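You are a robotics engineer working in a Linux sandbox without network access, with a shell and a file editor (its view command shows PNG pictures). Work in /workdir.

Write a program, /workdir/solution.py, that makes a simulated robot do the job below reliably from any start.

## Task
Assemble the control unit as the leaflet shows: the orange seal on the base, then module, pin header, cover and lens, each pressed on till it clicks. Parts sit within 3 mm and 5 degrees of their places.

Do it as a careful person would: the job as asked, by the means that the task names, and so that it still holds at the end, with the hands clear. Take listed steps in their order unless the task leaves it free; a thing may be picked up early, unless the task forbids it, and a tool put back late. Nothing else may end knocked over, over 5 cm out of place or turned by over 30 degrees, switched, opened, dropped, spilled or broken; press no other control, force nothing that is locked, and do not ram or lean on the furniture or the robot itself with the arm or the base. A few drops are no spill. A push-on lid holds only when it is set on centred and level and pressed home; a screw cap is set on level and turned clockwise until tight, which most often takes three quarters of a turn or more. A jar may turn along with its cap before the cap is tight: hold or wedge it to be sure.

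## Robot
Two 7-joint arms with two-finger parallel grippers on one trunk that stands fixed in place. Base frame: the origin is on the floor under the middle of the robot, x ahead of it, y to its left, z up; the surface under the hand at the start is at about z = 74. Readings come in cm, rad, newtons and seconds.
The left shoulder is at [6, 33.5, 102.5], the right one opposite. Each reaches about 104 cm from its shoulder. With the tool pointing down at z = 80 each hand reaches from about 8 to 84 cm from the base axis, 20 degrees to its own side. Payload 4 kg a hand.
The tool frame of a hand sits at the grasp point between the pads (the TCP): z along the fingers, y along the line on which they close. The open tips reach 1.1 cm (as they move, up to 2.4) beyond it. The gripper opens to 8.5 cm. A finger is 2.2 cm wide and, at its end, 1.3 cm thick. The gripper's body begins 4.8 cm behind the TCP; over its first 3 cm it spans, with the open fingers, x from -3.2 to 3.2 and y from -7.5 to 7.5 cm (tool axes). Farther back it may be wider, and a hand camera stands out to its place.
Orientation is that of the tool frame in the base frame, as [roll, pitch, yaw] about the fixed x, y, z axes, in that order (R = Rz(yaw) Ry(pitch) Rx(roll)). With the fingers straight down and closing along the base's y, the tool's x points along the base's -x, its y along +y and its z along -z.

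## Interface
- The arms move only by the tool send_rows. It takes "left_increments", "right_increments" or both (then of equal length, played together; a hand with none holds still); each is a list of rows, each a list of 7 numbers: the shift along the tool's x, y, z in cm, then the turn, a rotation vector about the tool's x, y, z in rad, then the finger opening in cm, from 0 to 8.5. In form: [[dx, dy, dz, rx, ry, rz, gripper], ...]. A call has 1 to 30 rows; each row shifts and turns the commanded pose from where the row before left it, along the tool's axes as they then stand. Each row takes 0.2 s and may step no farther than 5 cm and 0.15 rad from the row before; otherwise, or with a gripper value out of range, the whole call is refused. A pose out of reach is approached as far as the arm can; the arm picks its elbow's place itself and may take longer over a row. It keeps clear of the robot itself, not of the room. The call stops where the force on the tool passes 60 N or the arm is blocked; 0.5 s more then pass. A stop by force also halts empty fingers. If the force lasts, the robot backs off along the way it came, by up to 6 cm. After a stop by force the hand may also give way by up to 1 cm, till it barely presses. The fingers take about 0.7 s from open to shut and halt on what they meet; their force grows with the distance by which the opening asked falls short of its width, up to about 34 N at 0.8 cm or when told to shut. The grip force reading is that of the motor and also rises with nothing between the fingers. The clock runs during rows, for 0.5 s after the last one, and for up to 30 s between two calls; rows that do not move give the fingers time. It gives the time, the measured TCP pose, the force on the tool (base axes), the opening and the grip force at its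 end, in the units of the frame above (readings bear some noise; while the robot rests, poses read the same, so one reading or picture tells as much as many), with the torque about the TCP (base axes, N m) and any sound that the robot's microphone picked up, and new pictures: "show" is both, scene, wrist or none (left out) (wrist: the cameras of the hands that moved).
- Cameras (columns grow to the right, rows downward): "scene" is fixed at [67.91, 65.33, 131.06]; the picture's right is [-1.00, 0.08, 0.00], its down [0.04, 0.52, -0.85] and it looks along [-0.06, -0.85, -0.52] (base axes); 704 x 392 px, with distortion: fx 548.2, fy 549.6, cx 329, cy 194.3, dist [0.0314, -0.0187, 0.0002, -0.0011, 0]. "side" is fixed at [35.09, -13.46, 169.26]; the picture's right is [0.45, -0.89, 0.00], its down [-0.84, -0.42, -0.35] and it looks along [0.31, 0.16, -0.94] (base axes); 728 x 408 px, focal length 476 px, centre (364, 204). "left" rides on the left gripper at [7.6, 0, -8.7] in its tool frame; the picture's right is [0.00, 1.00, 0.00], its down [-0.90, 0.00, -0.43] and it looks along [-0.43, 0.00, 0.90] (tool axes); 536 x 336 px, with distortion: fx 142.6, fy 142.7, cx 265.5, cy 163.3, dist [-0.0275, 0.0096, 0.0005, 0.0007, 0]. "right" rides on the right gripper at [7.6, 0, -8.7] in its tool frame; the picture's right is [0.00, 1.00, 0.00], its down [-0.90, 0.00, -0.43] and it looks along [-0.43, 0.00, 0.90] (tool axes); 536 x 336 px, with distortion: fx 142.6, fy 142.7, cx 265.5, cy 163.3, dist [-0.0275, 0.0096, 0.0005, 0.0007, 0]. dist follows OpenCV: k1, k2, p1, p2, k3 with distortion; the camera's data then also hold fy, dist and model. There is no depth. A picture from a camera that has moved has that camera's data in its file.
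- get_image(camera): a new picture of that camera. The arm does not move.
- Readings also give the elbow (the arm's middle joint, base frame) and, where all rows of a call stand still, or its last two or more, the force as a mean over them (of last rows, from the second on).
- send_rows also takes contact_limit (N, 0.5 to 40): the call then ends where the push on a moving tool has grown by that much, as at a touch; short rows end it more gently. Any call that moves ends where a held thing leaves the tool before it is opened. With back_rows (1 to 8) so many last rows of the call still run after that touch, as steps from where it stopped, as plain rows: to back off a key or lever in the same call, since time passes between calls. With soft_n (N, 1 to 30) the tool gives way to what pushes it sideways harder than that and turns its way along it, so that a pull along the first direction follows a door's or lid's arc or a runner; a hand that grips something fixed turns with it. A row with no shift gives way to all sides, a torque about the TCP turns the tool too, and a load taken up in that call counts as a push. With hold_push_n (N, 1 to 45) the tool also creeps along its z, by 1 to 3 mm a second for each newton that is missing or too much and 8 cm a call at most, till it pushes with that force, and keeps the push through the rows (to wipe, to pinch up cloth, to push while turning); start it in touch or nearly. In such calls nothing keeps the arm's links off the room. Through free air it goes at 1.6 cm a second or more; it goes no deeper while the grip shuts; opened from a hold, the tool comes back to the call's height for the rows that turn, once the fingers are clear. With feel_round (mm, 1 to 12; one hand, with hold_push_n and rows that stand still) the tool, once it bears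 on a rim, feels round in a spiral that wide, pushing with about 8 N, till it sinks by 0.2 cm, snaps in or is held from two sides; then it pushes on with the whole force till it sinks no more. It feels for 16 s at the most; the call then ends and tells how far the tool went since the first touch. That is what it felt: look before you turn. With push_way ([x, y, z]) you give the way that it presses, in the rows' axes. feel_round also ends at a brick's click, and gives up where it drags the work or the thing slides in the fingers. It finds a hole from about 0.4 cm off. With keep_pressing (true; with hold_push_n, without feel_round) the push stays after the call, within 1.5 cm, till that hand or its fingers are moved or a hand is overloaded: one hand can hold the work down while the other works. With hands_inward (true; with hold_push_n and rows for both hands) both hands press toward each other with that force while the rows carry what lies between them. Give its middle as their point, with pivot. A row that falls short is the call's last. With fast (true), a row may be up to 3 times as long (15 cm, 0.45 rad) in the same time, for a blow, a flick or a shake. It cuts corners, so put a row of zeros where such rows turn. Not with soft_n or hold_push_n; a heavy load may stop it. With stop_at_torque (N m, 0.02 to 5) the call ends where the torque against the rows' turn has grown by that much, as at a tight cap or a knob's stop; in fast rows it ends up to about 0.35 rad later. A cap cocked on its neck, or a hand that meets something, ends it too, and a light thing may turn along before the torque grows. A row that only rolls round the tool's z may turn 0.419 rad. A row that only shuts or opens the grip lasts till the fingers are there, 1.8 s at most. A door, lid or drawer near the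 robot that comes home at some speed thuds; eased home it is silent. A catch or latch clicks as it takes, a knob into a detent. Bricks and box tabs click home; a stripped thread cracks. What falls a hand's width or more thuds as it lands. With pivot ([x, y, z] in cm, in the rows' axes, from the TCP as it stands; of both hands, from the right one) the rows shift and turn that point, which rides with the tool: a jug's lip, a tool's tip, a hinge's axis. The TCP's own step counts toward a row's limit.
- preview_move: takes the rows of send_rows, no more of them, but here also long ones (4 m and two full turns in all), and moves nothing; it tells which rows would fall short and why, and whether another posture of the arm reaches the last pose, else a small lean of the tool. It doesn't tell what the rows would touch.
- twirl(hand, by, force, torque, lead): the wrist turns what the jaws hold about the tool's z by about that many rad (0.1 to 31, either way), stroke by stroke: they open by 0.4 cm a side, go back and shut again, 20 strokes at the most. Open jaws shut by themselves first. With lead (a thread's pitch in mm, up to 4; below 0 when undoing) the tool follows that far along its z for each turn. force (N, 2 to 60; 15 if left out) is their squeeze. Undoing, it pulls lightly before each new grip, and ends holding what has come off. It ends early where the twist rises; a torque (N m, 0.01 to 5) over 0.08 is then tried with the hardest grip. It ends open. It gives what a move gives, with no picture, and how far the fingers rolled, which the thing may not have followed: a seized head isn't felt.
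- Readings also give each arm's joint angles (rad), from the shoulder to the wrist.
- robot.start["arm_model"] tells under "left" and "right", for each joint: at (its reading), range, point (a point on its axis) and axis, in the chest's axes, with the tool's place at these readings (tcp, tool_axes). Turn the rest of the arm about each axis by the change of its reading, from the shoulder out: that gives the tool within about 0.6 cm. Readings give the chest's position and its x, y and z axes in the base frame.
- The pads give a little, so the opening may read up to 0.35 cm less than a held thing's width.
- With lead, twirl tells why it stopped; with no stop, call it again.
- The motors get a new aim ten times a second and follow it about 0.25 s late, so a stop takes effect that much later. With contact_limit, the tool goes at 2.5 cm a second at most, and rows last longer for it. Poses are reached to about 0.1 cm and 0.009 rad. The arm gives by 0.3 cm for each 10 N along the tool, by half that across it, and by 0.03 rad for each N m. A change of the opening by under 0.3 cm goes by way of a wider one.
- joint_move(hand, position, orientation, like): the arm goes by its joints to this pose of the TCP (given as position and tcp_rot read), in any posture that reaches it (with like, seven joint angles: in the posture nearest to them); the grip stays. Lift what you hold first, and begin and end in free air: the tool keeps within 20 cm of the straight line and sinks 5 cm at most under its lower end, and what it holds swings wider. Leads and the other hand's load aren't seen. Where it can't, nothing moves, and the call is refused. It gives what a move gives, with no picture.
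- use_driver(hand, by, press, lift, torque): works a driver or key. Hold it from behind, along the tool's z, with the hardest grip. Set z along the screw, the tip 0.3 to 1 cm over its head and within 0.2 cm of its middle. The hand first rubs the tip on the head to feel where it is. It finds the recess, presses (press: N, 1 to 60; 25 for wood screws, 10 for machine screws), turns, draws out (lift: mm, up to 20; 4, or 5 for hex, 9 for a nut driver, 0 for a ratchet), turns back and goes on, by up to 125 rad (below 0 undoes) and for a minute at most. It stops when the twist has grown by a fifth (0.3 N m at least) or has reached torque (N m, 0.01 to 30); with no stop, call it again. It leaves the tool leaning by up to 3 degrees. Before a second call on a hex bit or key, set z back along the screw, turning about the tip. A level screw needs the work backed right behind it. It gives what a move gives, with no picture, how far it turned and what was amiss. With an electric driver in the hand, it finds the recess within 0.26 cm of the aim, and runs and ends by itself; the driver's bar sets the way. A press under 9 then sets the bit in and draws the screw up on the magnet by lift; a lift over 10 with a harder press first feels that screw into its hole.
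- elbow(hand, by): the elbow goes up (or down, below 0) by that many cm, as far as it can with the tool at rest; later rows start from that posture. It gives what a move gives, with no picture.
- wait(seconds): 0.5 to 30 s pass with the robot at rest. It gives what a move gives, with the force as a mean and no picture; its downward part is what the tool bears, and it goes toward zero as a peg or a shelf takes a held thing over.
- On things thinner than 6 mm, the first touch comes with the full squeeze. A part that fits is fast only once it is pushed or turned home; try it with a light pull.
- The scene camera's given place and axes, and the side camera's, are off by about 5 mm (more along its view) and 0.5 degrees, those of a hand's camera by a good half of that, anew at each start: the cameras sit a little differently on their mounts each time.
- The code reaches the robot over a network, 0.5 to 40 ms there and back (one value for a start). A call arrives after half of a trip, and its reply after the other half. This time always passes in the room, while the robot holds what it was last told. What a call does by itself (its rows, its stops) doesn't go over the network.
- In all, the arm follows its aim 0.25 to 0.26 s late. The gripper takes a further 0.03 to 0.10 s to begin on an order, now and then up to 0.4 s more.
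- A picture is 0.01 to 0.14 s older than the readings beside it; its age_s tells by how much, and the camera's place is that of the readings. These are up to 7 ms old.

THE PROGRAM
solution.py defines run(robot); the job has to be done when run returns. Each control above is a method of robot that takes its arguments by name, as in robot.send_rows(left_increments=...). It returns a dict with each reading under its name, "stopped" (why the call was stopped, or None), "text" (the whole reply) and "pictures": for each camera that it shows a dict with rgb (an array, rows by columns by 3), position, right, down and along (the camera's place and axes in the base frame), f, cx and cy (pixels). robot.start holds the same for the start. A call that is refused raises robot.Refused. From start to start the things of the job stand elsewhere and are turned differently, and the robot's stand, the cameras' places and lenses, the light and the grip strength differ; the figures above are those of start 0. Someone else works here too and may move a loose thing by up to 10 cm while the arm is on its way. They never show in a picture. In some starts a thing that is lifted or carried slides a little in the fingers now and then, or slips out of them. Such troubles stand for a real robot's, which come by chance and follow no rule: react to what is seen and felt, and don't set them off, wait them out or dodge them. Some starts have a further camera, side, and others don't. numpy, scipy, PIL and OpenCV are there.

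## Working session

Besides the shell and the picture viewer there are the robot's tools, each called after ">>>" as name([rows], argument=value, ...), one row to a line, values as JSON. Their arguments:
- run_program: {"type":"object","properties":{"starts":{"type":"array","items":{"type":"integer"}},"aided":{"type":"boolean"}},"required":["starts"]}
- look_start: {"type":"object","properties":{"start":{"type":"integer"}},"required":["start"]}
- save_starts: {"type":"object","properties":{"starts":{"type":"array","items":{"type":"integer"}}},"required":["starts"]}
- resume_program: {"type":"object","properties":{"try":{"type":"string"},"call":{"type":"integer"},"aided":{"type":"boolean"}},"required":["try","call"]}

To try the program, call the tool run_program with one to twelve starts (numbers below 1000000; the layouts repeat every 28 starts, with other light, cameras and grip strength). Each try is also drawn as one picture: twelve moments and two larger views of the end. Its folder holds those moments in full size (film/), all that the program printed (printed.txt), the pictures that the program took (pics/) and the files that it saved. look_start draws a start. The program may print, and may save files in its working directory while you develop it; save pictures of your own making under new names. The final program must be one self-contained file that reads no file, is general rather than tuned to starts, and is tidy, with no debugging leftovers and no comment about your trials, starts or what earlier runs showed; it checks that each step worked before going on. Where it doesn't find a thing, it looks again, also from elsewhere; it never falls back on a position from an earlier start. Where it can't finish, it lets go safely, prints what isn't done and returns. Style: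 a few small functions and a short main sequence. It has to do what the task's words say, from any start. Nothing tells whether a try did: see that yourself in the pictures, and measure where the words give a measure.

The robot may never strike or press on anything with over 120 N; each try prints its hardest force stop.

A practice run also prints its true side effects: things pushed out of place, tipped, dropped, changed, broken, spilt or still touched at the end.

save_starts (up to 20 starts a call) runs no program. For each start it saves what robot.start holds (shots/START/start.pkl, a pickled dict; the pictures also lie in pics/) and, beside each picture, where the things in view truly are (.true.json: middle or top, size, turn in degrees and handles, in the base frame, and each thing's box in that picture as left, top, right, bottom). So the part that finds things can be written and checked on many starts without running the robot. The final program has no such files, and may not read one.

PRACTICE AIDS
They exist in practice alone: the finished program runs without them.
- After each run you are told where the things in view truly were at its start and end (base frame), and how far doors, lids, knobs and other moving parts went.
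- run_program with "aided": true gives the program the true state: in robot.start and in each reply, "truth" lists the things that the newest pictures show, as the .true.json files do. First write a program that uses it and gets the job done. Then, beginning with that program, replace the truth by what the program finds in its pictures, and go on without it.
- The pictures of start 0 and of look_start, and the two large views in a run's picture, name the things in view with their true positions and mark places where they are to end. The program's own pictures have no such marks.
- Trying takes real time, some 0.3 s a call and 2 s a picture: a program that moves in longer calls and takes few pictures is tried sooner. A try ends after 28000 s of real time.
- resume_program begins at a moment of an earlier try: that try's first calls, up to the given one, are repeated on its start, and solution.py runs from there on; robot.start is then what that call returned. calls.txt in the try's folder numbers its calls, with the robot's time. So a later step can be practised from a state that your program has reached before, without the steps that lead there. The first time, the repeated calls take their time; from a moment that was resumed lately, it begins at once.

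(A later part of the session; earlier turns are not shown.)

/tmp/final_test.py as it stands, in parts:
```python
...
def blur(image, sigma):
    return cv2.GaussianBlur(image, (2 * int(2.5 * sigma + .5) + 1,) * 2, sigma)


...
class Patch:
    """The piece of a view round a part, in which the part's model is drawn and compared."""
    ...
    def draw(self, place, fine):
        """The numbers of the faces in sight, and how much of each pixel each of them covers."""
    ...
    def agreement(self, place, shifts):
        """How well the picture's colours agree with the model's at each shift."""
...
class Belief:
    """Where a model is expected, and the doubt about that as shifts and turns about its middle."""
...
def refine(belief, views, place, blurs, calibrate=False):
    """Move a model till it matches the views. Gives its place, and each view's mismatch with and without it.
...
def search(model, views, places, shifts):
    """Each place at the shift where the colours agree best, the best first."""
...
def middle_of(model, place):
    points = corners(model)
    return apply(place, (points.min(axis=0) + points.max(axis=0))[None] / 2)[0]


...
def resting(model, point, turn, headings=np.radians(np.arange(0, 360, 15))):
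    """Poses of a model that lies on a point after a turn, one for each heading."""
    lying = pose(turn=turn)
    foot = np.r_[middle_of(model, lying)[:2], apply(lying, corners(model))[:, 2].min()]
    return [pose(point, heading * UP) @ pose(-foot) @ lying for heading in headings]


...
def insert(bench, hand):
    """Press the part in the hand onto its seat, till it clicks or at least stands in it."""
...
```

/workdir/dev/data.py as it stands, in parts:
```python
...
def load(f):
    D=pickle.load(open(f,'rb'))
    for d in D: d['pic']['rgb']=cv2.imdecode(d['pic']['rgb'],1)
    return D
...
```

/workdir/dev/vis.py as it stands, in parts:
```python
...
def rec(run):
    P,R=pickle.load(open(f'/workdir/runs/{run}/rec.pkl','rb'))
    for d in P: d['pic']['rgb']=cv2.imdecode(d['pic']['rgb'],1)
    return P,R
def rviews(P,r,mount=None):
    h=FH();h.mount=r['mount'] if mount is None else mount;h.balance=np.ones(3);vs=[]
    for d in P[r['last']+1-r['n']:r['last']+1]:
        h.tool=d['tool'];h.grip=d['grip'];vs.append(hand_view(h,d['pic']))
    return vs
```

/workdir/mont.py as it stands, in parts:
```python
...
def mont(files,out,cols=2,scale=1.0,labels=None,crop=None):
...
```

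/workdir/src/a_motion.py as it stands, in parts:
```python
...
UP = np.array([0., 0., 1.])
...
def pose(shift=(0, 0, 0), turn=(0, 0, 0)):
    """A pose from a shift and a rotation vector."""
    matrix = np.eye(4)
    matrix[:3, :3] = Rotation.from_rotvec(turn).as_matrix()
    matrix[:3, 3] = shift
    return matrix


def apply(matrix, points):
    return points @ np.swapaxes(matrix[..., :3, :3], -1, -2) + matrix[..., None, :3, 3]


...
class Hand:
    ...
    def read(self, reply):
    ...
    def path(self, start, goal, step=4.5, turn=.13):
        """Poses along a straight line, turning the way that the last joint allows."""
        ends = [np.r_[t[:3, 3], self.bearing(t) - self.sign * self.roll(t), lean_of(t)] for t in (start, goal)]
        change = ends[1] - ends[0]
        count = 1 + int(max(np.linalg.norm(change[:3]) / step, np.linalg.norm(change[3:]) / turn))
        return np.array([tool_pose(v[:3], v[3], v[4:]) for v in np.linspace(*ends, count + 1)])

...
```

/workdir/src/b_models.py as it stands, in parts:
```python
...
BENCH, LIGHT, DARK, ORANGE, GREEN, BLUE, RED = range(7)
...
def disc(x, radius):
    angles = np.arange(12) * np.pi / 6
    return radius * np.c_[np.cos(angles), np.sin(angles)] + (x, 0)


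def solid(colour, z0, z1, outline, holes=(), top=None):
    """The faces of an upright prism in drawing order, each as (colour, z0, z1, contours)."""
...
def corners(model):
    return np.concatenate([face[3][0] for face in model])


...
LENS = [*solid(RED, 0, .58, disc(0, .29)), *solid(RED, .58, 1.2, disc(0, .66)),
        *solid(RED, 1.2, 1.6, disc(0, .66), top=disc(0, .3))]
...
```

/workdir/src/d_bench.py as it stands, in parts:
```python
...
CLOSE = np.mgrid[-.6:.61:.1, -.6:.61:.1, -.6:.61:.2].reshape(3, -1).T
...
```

View /workdir/pics/m.png

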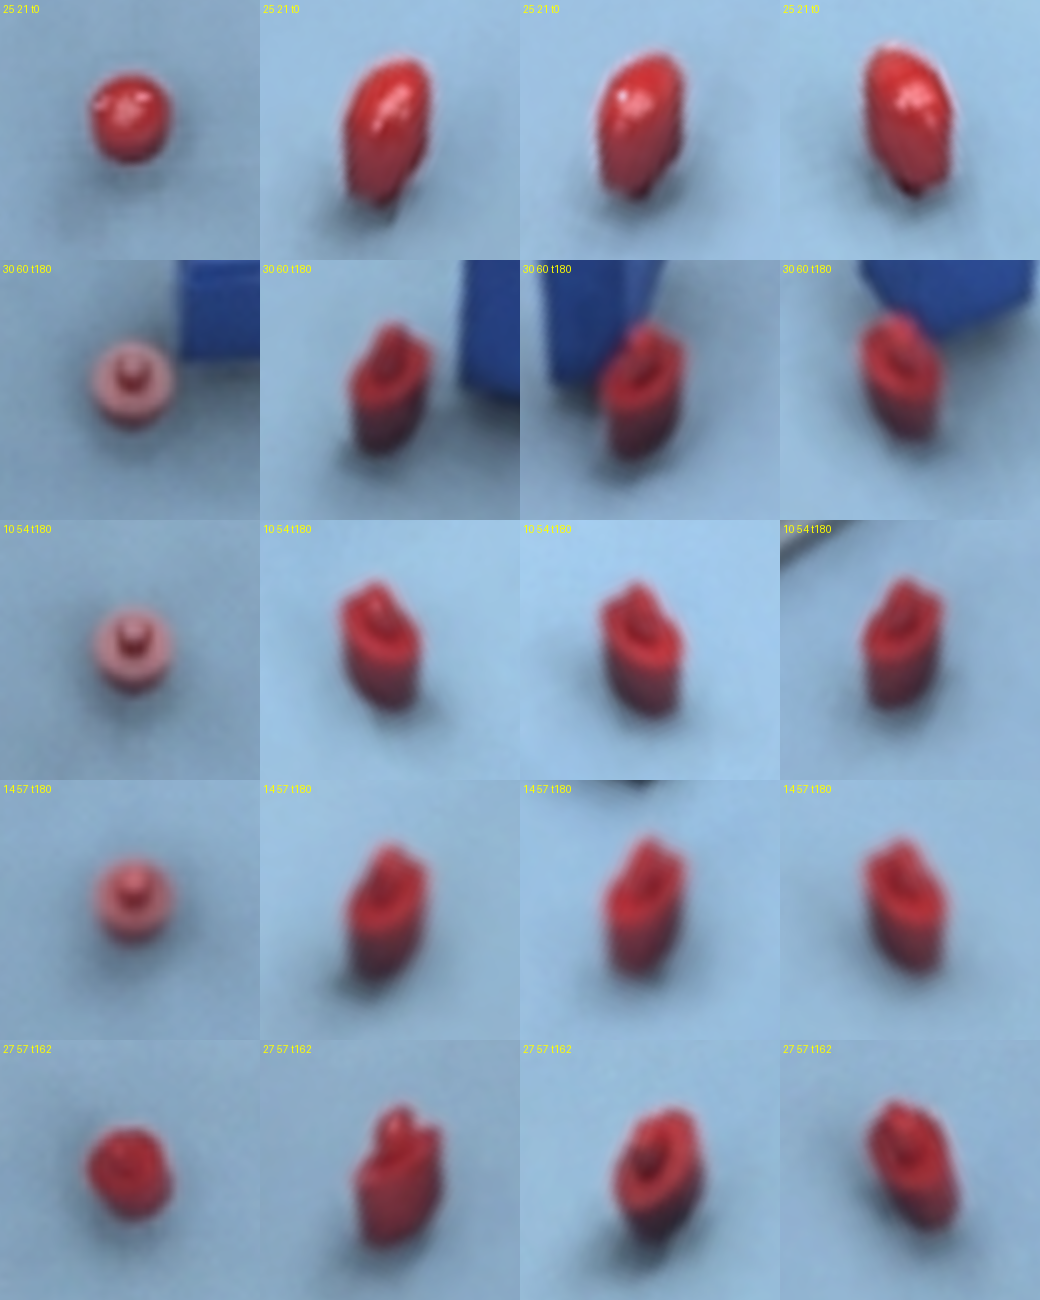

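```bash
cd /workdir; python3 - <<'EOF'
import pickle,glob
seen=set()
for f in sorted(glob.glob('runs/022_*/rec.pkl')):
    P,R=pickle.load(open(f,'rb'))
    for p in P:
        t=p['truth'].get('signal lens')
        if t and t['tilt'] not in seen:
            seen.add(t['tilt']);print({k:v for k,v in t.items() if k in('centre','size','tilt','foot_top_z','yaw')})
EOF
cat > dev/lensfit.py <<'EOF'
import sys,glob;sys.path.insert(0,'/workdir/dev')
from vis import *
exec(compile(open('/workdir/src/d_bench.py').read(),'d','exec'))
cv2.setNumThreads(1)
np.set_printoptions(precision=2,suppress=True,linewidth=170)
def lens(p):
    rs,hs,rb,hb,r1,h1,r2,h2=p
    return [*solid(RED,0,hs,disc(0,rs)),*solid(RED,hs,hb,disc(0,rb)),*solid(RED,hb,h1,disc(0,rb),top=disc(0,r1)),*solid(RED,h1,h2,disc(0,r1),top=disc(0,r2))]
def cases():
    out=[]
    for run in sorted(glob.glob('/workdir/runs/022_*')):
        P,R=rec(run.split('/')[-1])
        for r in R:
            if r['tag']=='data':
                t=P[r['last']]['truth']['signal lens'];vs=rviews(P,r)
                out.append(dict(name=f"{run[-7:]} {r['last']}",t=t,views=vs,place=r['place'],height=r['height']))
    return out
if __name__=='__main__':
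    C=cases();use=[c for c in C if c['t']['tilt']==0][::4]+[c for c in C if c['t']['tilt']==90][::5]+[c for c in C if c['t']['tilt']==180][::2]
    for c in use:
        t=c['t'];c['v']=[c['views'][i] for i in (1,6,7,8)]
        c['T']=c['place'] if t['tilt']==90 else pose(t['centre'],(0,np.radians(t['tilt']),0))@pose((0,0,-.85))
    del C
    def score(p,keep=False):
        m=lens(p);tot=0
        for c in use:
            tilt=.1 if c['t']['tilt']==90 else .005
            T,mm=refine(Belief(m,c['T'],(1,1,1,tilt,tilt,tilt)),c['v'],c['T'],(1.3,1,1))
            tot+=np.diff(mm).sum()
            if keep: c['T']=T
        return tot/len(use)
    p=np.array([.29,.58,.66,1.1,.55,1.45,.2,1.7]);best=score(p,True);print(p,best,flush=True)
    for step in (.08,.05,.03):
        for i in range(8):
            for s in (1,-1):
                moved=False
                while True:
                    q=p.copy();q[i]+=s*step
                    if q[6]<.03 or not q[1]<q[3]<q[5]<q[7]: break
                    v=score(q)
                    if v>best+.2: p,best,moved=q,v,True
                    else: break
                if moved: break
        best=score(p,True);print(step,p,best,flush=True)
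    for c in use: print(c['name'],c['t']['tilt'],apply(c['T'],.85*UP[None])[0]-c['t']['centre'])
EOF
time OMP_NUM_THREADS=1 OPENBLAS_NUM_THREADS=1 timeout 570 python3 dev/lensfit.py
```

```text
{'centre': [61.8, -35.7, 74.8], 'size': [1.3, 1.3, 1.7], 'yaw': 137.0, 'tilt': 0, 'foot_top_z': [74.0, 75.7]}
{'centre': [65.7, -17.2, 74.7], 'size': [1.3, 1.3, 1.7], 'yaw': -150.0, 'tilt': 90, 'foot_top_z': [73.8, 75.5]}
{'centre': [67.8, -8.8, 74.8], 'size': [1.3, 1.3, 1.7], 'yaw': 38.0, 'tilt': 180, 'foot_top_z': [74.0, 75.7]}
{'centre': [55.4, 19.1, 74.9], 'size': [1.3, 1.3, 1.7], 'yaw': -27.0, 'tilt': 163, 'foot_top_z': [73.8, 75.9]}
{'centre': [65.0, -4.2, 74.9], 'size': [1.3, 1.3, 1.7], 'yaw': -153.0, 'tilt': 162, 'foot_top_z': [73.8, 75.9]}
{'centre': [72.6, -24.2, 74.7], 'size': [1.3, 1.3, 1.7], 'yaw': 71.0, 'tilt': 51, 'foot_top_z': [73.4, 75.9]}
{'centre': [57.8, -19.4, 74.8], 'size': [1.3, 1.3, 1.7], 'yaw': -99.0, 'tilt': 124, 'foot_top_z': [73.8, 75.8]}bash:  2000 Killed                     OMP_NUM_THREADS=1 OPENBLAS_NUM_THREADS=1 timeout 570 python3 dev/lensfit.py

real	0m35.132s
user	0m10.820s
sys	0m12.255s
```

```bash
cd /workdir; python3 - <<'EOF'
s=open('dev/lensfit.py').read()
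s=s.replace("""t=P[r['last']]['truth']['signal lens'];vs=rviews(P,r)
                out.append(""","""t=P[r['last']]['truth']['signal lens'];vs=rviews(P,r)
                vs=[v if i in (0,1,2,6,7,8) else None for i,v in enumerate(vs)]
                for v in vs:
                    if v: v.evidence=Ev(v.classes.astype(np.uint8));v.classes=v.evidence.c;v.rgb=crop(v,t)
                out.append(""")
s=s.replace("def cases():","""class Ev:
    def __init__(s,c): s.c=c;s.shape=(7,*c.shape)
    def __getitem__(s,k): return np.where(s.c==k,np.float32(1),np.float32(-1))
def crop(v,t): return v.rgb
def cases():""")
open('dev/lensfit.py','w').write(s)
EOF
free -g | head -2; time OMP_NUM_THREADS=1 OPENBLAS_NUM_THREADS=1 timeout 570 python3 dev/lensfit.py
```

```text
               total        used        free      shared  buff/cache   available
Mem:               3           0           3           0           0           3
[0.29 0.58 0.66 1.1  0.55 1.45 0.2  1.7 ] 2679.843
0.08 [0.45 0.42 0.66 1.1  0.63 1.53 0.28 1.7 ] 2779.3706
0.05 [0.5  0.47 0.66 1.05 0.63 1.53 0.28 1.7 ] 2799.6396
0.03 [0.53 0.47 0.69 1.02 0.63 1.53 0.28 1.67] 2815.208
start10 21 0 [ 0.02 -0.01 -0.08]
start12 32 0 [ 0.01  0.1  -0.08]
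start15 43 0 [ 0.06  0.01 -0.08]
start25 21 0 [-0.03  0.07 -0.05]
start31 21 0 [ 0.02  0.09 -0.04]
_start8 35 0 [-0.04 -0.14  0.07]
start10 32 90 [ 0.06  0.12 -0.17]
start12 60 90 [ 0.05  0.06 -0.11]
start25 32 90 [-0.    0.15 -0.27]
start27 32 90 [ 0.05  0.04 -0.04]
start29 35 90 [ 0.22  0.09 -0.18]
start31 43 90 [-0.05 -0.01 -0.27]
_start4 85 90 [ 0.04  0.08 -0.14]
start10 54 180 [ 0.01  0.17 -0.32]
start10 76 180 [-0.12  0.02 -0.31]
start14 46 180 [ 0.04  0.09 -0.3 ]
start29 71 180 [ 0.07  0.07 -0.3 ]
start30 60 180 [-0.1  -0.17 -0.29]
real	1m11.182s
user	1m9.335s
sys	0m1.613s
```

```bash
cd /workdir; cat > dev/lens2.py <<'EOF'
import sys;sys.path.insert(0,'/workdir/dev')
from lensfit import *
from scipy.optimize import minimize
C=[c for c in cases() if c['t']['tilt'] in (0,162,163,180)]
def soft(v):
    r,g,b=np.moveaxis(v.rgb,-1,0);return np.clip(((r-b)/(r+g+b+1)+.1)/.35,0,1)
for c in C:
    c['v']=[c['views'][i] for i in (6,7,8)];T=pose(c['t']['centre'])@pose((0,0,-.85))
    c['P']=[Patch(v,LENS,T,9) for v in c['v']];c['S']=[soft(v)[p.box].copy() for v,p in zip(c['v'],c['P'])]
    for v in c['views']:
        if v: v.rgb=None
pickle.dump([(c['name'],c['t'],c['height'],c['place'],[(v.camera,v.lens,p.low,s) for v,p,s in zip(c['v'],c['P'],c['S'])]) for c in C],open('/tmp/lens.pkl','wb'))
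ims=[cv2.resize(np.uint8(np.dstack([s]*3)*255),(200,200),interpolation=cv2.INTER_CUBIC) for c in C[::3] for s in c['S'][:2]]
mont(ims,'pics/m.png',6,labels=[str(c['t']['tilt']) for c in C[::3] for s in c['S'][:2]])
EOF
python3 dev/lens2.py
```

```text
(no output)
```

View /workdir/pics/m.png

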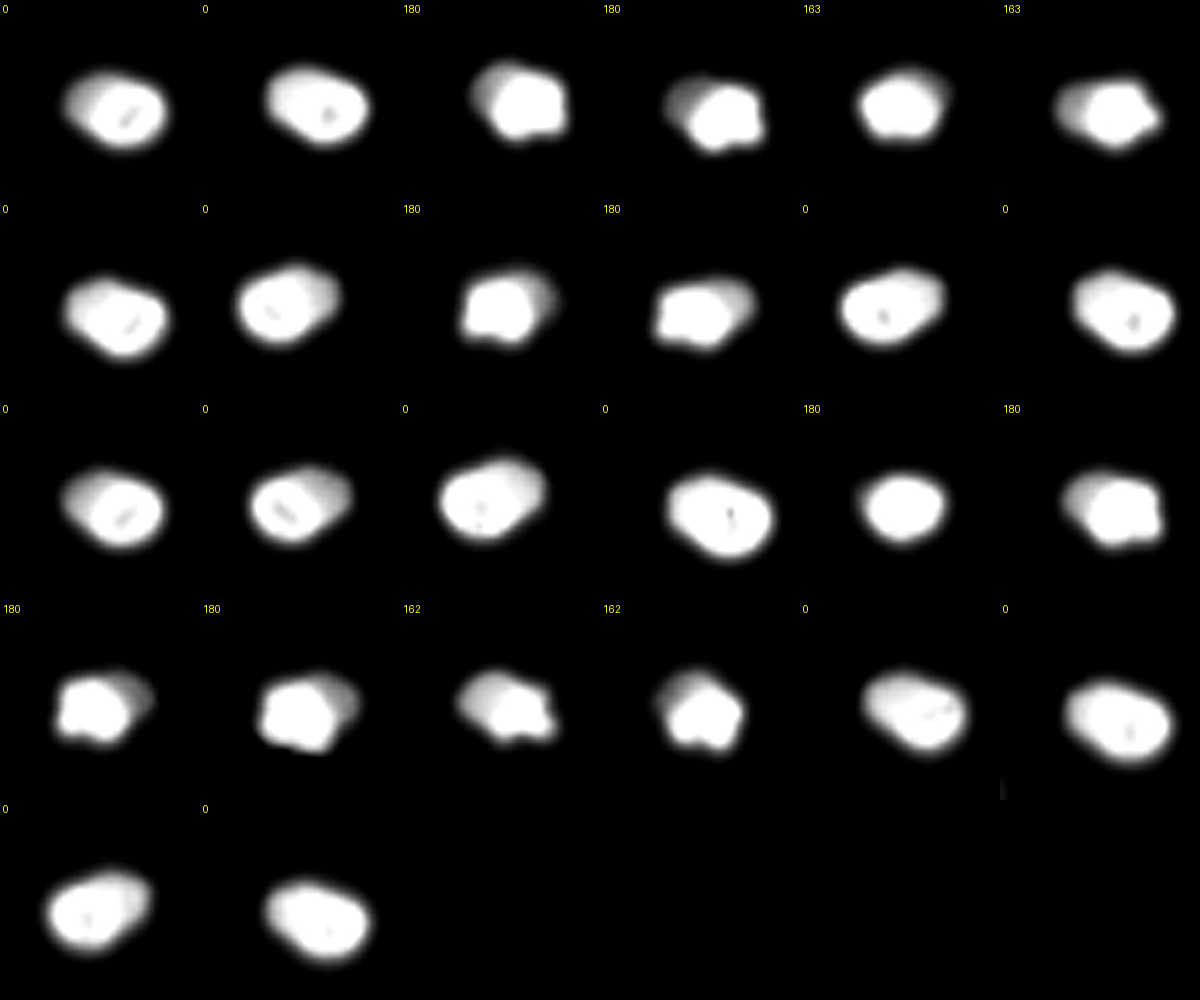

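```bash
cd /workdir; cat > dev/lens3.py <<'EOF'
import sys;sys.path.insert(0,'/workdir/dev')
from lensfit import *
C=[c for c in cases() if c['t']['tilt'] in (0,162,163,180)]
C=[c for c in C if c['t']['tilt']==0][::2]+[c for c in C if c['t']['tilt']]
for c in C:
    for v in c['views']:
        if v: v.hidden=None
def evaluate(p,sel,zd=1):
    m=lens(p);rows=[]
    for c in C:
        vs=[c['views'][i] for i in sel];point=np.r_[middle_of(LENS,c['place'])[:2],c['height']];o=[]
        for turn,n in (((0,0,0),1),((0,2.83,0),12),((0,np.pi,0),1)):
            T=search(m,vs,resting(m,point,turn,np.arange(n)*2*np.pi/n),CLOSE)[0];td=.02 if n==1 else .1
            T,mm=refine(Belief(m,T,(2,2,zd,td,td,.3)),vs,T,(3,2,2,1.3))
            col=sum(Patch(view,m,T,4).agreement(T,np.zeros((1,3)))[0] for view in vs)
            o.append((np.diff(mm).sum(),col,apply(T,corners(m))[:,2].min()-74))
        rows.append(o)
    rows=np.array(rows);up=np.array([c['t']['tilt']==0 for c in C])
    print(p,sel,zd)
    for name,s in (('gain',rows[...,0]),('col',rows[...,1]),('sum',rows[...,0]+rows[...,1])):
        d=s[:,0]-s[:,1:].max(axis=1);print('  ',name,'up',np.sort(d[up]).round().astype(int)[[0,1,2,6,-1]],'down',np.sort(d[~up]).round().astype(int)[[0,7,-3,-2,-1]])
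    print('   z of upright fit: up',np.sort(rows[up,0,2])[[0,6,-1]],'down',np.sort(rows[~up,0,2])[[0,7,-1]],flush=True)
if __name__=='__main__':
    for p in ([.29,.58,.66,1.2,.48,1.4,.3,1.6],[.29,.58,.66,1.15,.56,1.5,.25,1.7],[.29,.58,.66,1.1,.63,1.5,.28,1.7],[.25,.55,.68,1.1,.6,1.5,.28,1.72]):
        evaluate(p,(0,1,2,6,7,8))
    evaluate([.29,.58,.66,1.15,.56,1.5,.25,1.7],(6,7,8))
EOF
time OMP_NUM_THREADS=1 OPENBLAS_NUM_THREADS=1 timeout 570 python3 dev/lens3.py
```

```text
[0.29, 0.58, 0.66, 1.2, 0.48, 1.4, 0.3, 1.6] (0, 1, 2, 6, 7, 8) 1
   gain up [168 182 182 229 306] down [ 14  68 127 148 148]
   col up [-15 -15 -11   5  18] down [-35 -17  -6  -4  -2]
   sum up [175 179 208 234 319] down [ -2  54 110 122 132]
   z of upright fit: up [0.01 0.1  0.16] down [-0.17 -0.13 -0.09]
[0.29, 0.58, 0.66, 1.15, 0.56, 1.5, 0.25, 1.7] (0, 1, 2, 6, 7, 8) 1
   gain up [192 195 201 257 296] down [  1  33 115 122 163]
   col up [-58 -51 -36 -16  17] down [-56 -24 -13 -10  -8]
   sum up [177 182 192 223 265] down [-23  17  66 105 116]
   z of upright fit: up [-0.08 -0.01  0.07] down [-0.27 -0.21 -0.18]
[0.29, 0.58, 0.66, 1.1, 0.63, 1.5, 0.28, 1.7] (0, 1, 2, 6, 7, 8) 1
   gain up [130 160 168 209 240] down [-30   1  86 108 169]
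   col up [-32 -31 -30   7  48] down [-18   1  14  18  20]
   sum up [163 173 179 199 259] down [-48  15 104 128 154]
   z of upright fit: up [-0.13 -0.08  0.02] down [-0.32 -0.27 -0.24]
[0.25, 0.55, 0.68, 1.1, 0.6, 1.5, 0.28, 1.72] (0, 1, 2, 6, 7, 8) 1
   gain up [138 164 171 187 248] down [-20  26 104 124 196]
   col up [-40 -36 -26  -3  24] down [-27 -10   0   4  19]
   sum up [134 152 159 195 252] down [-40  27 108 132 169]
   z of upright fit: up [-0.11 -0.04  0.05] down [-0.29 -0.24 -0.21]
[0.29, 0.58, 0.66, 1.15, 0.56, 1.5, 0.25, 1.7] (6, 7, 8) 1
   gain up [125 151 165 218 261] down [-48  22  51  63  94]
   col up [-30 -22 -21 -10  11] down [-40 -17  -6  -2   1]
   sum up [145 152 162 205 259] down [-43  -4  27  47  54]
   z of upright fit: up [-0.08 -0.    0.08] down [-0.3  -0.2  -0.17]
real	1m6.653s
user	1m5.046s
sys	0m1.580s
```

```bash
cd /workdir; cat > dev/lens4.py <<'EOF'
import sys;sys.path.insert(0,'/workdir/dev')
from lensfit import *
C=[c for c in cases() if c['t']['tilt'] in (0,162,163,180)]
for c in C:
    c['v']=[c['views'][i] for i in (6,7,8)]
    for v in c['views']:
        if v:
            r,g,b=np.moveaxis(v.rgb,-1,0);v.rgb=None;v.hidden=None
            if v in c['v']: v.maps=dict(chroma=np.float16(np.clip(((r-b)/(r+g+b+1)+.1)/.35,0,1)),diff=np.float16(np.clip((r-g+20)/90,0,1)),sat=np.float16(np.clip(((r-b)/(r+g+b+1)+.09)/.25,0,1)))
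def evaluate(p,kind,sig):
    m=lens(p);rows=[]
    for c in C:
        point=np.r_[middle_of(LENS,c['place'])[:2],c['height']];o=[]
        for turn,n in (((0,0,0),1),((0,2.83,0),8),((0,np.pi,0),1)):
            best=[]
            for T in resting(m,point,turn,np.arange(n)*2*np.pi/n):
                s=0
                for v in c['v']:
                    pa=Patch(v,m,T,5);a=blur(pa.draw(T,4)[1].sum(axis=0),sig)[2:-2,2:-2];im=np.float32(v.maps[kind][pa.box])
                    up=lambda x:cv2.resize(x,None,fx=3,fy=3,interpolation=cv2.INTER_CUBIC)
                    s+=1-cv2.matchTemplate(up(im),up(a),cv2.TM_CCORR_NORMED).max()
                best.append(s/3)
            o.append(min(best))
        rows.append(o)
    rows=1000*np.array(rows);up=np.array([c['t']['tilt']==0 for c in C]);d=rows[:,1:].min(axis=1)-rows[:,0]
    print(p,kind,sig,'up',np.sort(d[up])[[0,1,2,11,-1]].round(1),'down',np.sort(d[~up])[[0,7,-3,-2,-1]].round(1),'res',np.median(rows[up,0]).round(1),np.median(rows[~up,1:].min(axis=1)).round(1),flush=True)
for p in ([.29,.58,.66,1.2,.48,1.4,.3,1.6],[.29,.58,.66,1.15,.56,1.5,.25,1.7],[.29,.58,.66,1.1,.63,1.5,.28,1.7]):
    for kind in ('chroma','diff','sat'): evaluate(p,kind,1.)
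EOF
time OMP_NUM_THREADS=1 OPENBLAS_NUM_THREADS=1 timeout 570 python3 dev/lens4.py
```

```text
[0.29, 0.58, 0.66, 1.2, 0.48, 1.4, 0.3, 1.6] chroma 1.0 up [ 1.7  3.8  3.9  7.7 12.9] down [-10.1  -1.6  -1.2   0.3   0.8] res 15.4 36.0
[0.29, 0.58, 0.66, 1.2, 0.48, 1.4, 0.3, 1.6] diff 1.0 up [ 6.3  6.3  7.7 10.7 17. ] down [-6.1  1.3  1.9  2.8  3.3] res 15.3 28.4
[0.29, 0.58, 0.66, 1.2, 0.48, 1.4, 0.3, 1.6] sat 1.0 up [ 4.3  5.1  5.4  9.5 14.4] down [-10.1  -0.7  -0.3   0.7   1.5] res 12.2 24.5
[0.29, 0.58, 0.66, 1.15, 0.56, 1.5, 0.25, 1.7] chroma 1.0 up [-7.  -4.7 -4.4  0.1  9.7] down [-17.7 -10.6  -9.5  -9.4  -4.6] res 22.4 47.0
[0.29, 0.58, 0.66, 1.15, 0.56, 1.5, 0.25, 1.7] diff 1.0 up [-0.7  1.1  1.2  5.9 16.4] down [-10.3  -5.1  -3.8  -3.5  -3.3] res 16.8 36.6
[0.29, 0.58, 0.66, 1.15, 0.56, 1.5, 0.25, 1.7] sat 1.0 up [-4.5 -2.2 -1.9  3.2 12. ] down [-16.7 -10.7  -8.1  -8.1  -4.7] res 15.6 33.9
[0.29, 0.58, 0.66, 1.1, 0.63, 1.5, 0.28, 1.7] chroma 1.0 up [-9.1 -8.3 -7.9 -1.4 10.7] down [-19.2 -14.4 -12.3 -11.6  -8.2] res 32.0 58.6
[0.29, 0.58, 0.66, 1.1, 0.63, 1.5, 0.28, 1.7] diff 1.0 up [-1.6 -1.3 -0.8  4.7 18. ] down [-13.1  -8.1  -6.8  -6.3  -6.2] res 21.2 43.9
[0.29, 0.58, 0.66, 1.1, 0.63, 1.5, 0.28, 1.7] sat 1.0 up [-7.2 -5.7 -5.4  1.4 13.1] down [-18.8 -13.2 -11.9 -11.3  -7.7] res 22.9 44.3
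real	0m31.396s
user	0m29.873s
sys	0m1.470s
```

```bash
cd /workdir; cat runs/022_*/log.txt | grep -A6 "^PLAN lens" | grep -v "^locate\|^data\|moved\|^--\|SCENARIO" | sed -e 's/  */ /g' -e 's/\[[0-9]*s real\]//' | awk '/^PLAN/{if(s)print s; s=$0; next} /^hover/{s=s" T"$NF; next} /^ took/{s=s" took "$2; next} {s=s" | "substr($0,1,60)} END{print s}' | grep -v "lean [06]/[06] " | cut -c10-190; grep -l "SCENARIO drop lens\|lens has slipped" runs/0{15,16,19,21}*/log.txt | while read f; do echo $f $(grep -A9 "^PLAN lens.*lean [12][0-9]/[67]" $f | grep "truly off\|pushed\|SETBACK" | sed -e 's/  */ /g' -e 's/\] .*\([0-9]\) \(None\|stopped\).*/] c\1/' | tr '\n' ';' | cut -c1-260); done
```

```text
 cost 2.55 right width 1.3 hold [2.08 0. 2.26] lean 20/70 roll -1.1/-1.1 direct True  T90 took 1.30 | SETBACK the lens has slipped out of the fingers |  unwound [ 41.98 -54.98 93.06
 cost 2.55 left width 1.3 hold [2.08 0. 2.26] lean 20/70 roll 0.6/-1.0 direct True  T90 took 1.29 | SETBACK the lens has slipped out of the fingers |  unwound [41.98 55.02 92.96] [-
 cost 2.07 left width 1.3 hold [1.88 0. 2.26] lean 16/70 roll -0.3/-1.0 direct True  T90 took 1.29 | SETBACK the lens has slipped out of the fingers
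 cost 4.24 right width 1.3 hold [1.94 0. 2.51] lean 25/62 roll -0.4/1.1 direct True  T90 |  > right 314s [ 58.13 -16.04 77.01] stopped in row 4 (right  |  > right 322s [ 58.13 -16.1
 cost 3.74 right width 1.3 hold [1.94 0. 2.51] lean 25/62 roll -0.4/1.1 direct True  T90 |  > right 419s [ 58.01 -16.12 77. ] stopped in row 5 (right h |  > right 428s [ 58.18 -16.1
 cost 4.55 right width 1.3 hold [2.08 0. 2.26] lean 17/70 roll -0.4/1.2 direct True  T90 took 1.03 | SETBACK the fingers missed the lens |  > right 523s [ 57.89 -16.1 77.52] stopped
 cost 1.68 left width 1.3 hold [1.88 0. 2.26] lean 14/70 roll 2.5/-0.3 direct True  T90 took 1.29 | SETBACK the lens has slipped out of the fingers
 cost 0.20 left width 1.3 hold [0.1 0. 3.04] lean 12/12 roll 2.1/-0.2 direct True  T180 took 1.33 | SETBACK the lens has slipped out of the fingers
 cost 0.20 left width 1.3 hold [0.1 0. 3.04] lean 12/12 roll 2.2/-1.2 direct True  T0 took 1.29 | SETBACK the lens has slipped out of the fingers
 cost 11.64 left width 1.3 hold [-2.08 0. 2.26] lean 18/20 roll -1.1/0.8 direct False  T90 took 0.98 | SETBACK the fingers missed the lens |  > left 356s [70.27 4.31 77.35] stopped 
 cost 12.81 left width 1.3 hold [-2.08 0. 2.26] lean 18/20 roll -1.0/0.8 direct False  T90 took 1.26 |  > left 455s [67.38 -0.17 83.35] left hand out of reach, app |  > left 456s [6
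 cost 2.86 right width 1.3 hold [2.08 0. 2.26] lean 16/70 roll -1.9/1.8 direct True  T90 took 1.28 | SETBACK the lens has slipped out of the fingers
 cost 1.68 left width 1.3 hold [1.88 0. 2.26] lean 15/70 roll 2.3/-0.6 direct True  T90 took 1.29 | SETBACK the lens has slipped out of the fingers
 cost 2.55 left width 1.3 hold [2.08 0. 2.26] lean 19/70 roll -0.2/-0.6 direct True  T90 took 1.29 | SETBACK the lens has slipped out of the fingers |  unwound [42.02 55.03 93.04] [
 cost 3.03 left width 1.3 hold [2.08 0. 2.26] lean 17/70 roll 1.1/-0.6 direct True  T90 took 1.28 | SETBACK the lens has slipped out of the fingers
 cost 0.11 left width 1.3 hold [0. 0. 3.09] lean 22/0 roll -0.4/1.3 direct True  T90 took 1.09 |  > left 176s [70.97 -4.48 83.56] stopped in row 13 (left han | SETBACK the lens has 
 cost 2.91 left width 1.3 hold [2.08 0. 2.26] lean 17/70 roll -1.7/1.2 direct True  T90 took 1.23 | SETBACK the lens has slipped out of the fingers
 cost 2.55 right width 1.3 hold [2.08 0. 2.26] lean 17/70 roll 1.3/1.8 direct True  T90 took 1.31 | SETBACK the lens has slipped out of the fingers
 cost 2.55 right width 1.3 hold [2.08 0. 2.26] lean 20/70 roll 1.8/1.8 direct True  T51 took 1.28 | SETBACK the lens has slipped out of the fingers
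 cost 2.55 right width 1.3 hold [2.08 0. 2.26] lean 20/70 roll -1.8/1.6 direct True  T90 took 1.29 |  > right 321s [ 57.16 -22.34 83.03] stopped in row 28 (right | SETBACK the lens 
 cost 2.67 right width 1.3 hold [2.08 0. 2.26] lean 20/70 roll -1.5/2.1 direct True  T90 | SETBACK the lens is no longer where it was
 cost 2.76 right width 1.3 hold [2.08 0. 2.26] lean 18/70 roll -1.2/2.1 direct True  T90 took 1.30 |  > right 287s [60.16 -9.27 83.15] stopped in row 13 (right h | SETBACK the lens 
 cost 2.67 right width 1.3 hold [2.08 0. 2.26] lean 20/70 roll -1.0/2.1 direct True  T90 took 1.28 | SETBACK the lens has slipped out of the fingers
 cost 2.67 right width 1.3 hold [2.08 0. 2.26] lean 20/70 roll 1.0/2.1 direct True  T124 took 1.28 | SETBACK the lens has slipped out of the fingers |  > right 426s [56.75 -0.86 82.
 cost 2.55 right width 1.3 hold [2.08 0. 2.26] lean 16/70 roll 1.0/1.1 direct True  T90 took 1.25 | SETBACK the lens has slipped out of the fingers
 cost 3.55 right width 1.3 hold [2.08 0. 2.26] lean 20/70 roll -2.1/1.1 direct True  T90 | SETBACK the lens is no longer where it was
 cost 2.22 left width 1.3 hold [1.15 0. 3.23] lean 66/18 roll -1.1/2.5 direct True  T90 took 1.29 | SETBACK the lens has slipped out of the fingers
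 cost 0.20 right width 1.3 hold [0.1 0. 3.04] lean 12/12 roll 2.4/0.3 direct True  T0 took 1.28 | SETBACK the lens has slipped out of the fingers
 cost 0.20 right width 1.3 hold [0.1 0. 3.04] lean 12/12 roll 2.5/0.3 direct True  T0 took 1.27 | SETBACK the lens has slipped out of the fingers
runs/015_start26/log.txt
runs/016_start2/log.txt truly off [-0.1 -0.01] slid 0.12 tilt 3 yaw -3; pushed [0.2 0.03 0. ] c2;
runs/019_start10/log.txt
runs/019_start12/log.txt truly off [ 0.02 -0.04] slid 0.08 tilt 90 yaw 0; pushed [ 0.23 0.02 -0.12] c2; truly off [0.03 0.06] slid 0.02 tilt 75 yaw 3;
runs/019_start9/log.txt
runs/021_start11/log.txt
runs/021_start14/log.txt
runs/021_start15/log.txt SETBACK the lens has slipped out of the fingers;SETBACK something is in the way to the lens;SETBACK something is in the way to the lens;SETBACK something is in the way to the lens;SETBACK something is in the way to the lens;
runs/021_start16/log.txt
runs/021_start17/log.txt
runs/021_start18/log.txt
runs/021_start20/log.txt truly off [ 0.02 -0.09] slid -0.06 tilt 3 yaw -11; pushed [ 0.32 0.04 -0.12] c2; truly off [-0.18 -0.13] slid -0.12 tilt 3 yaw -12;
runs/021_start7/log.txt truly off [ 0. -0.02] slid 0.20 tilt 3 yaw -1; pushed [ 0.25 -0.01 -0.1 ] c1;
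```

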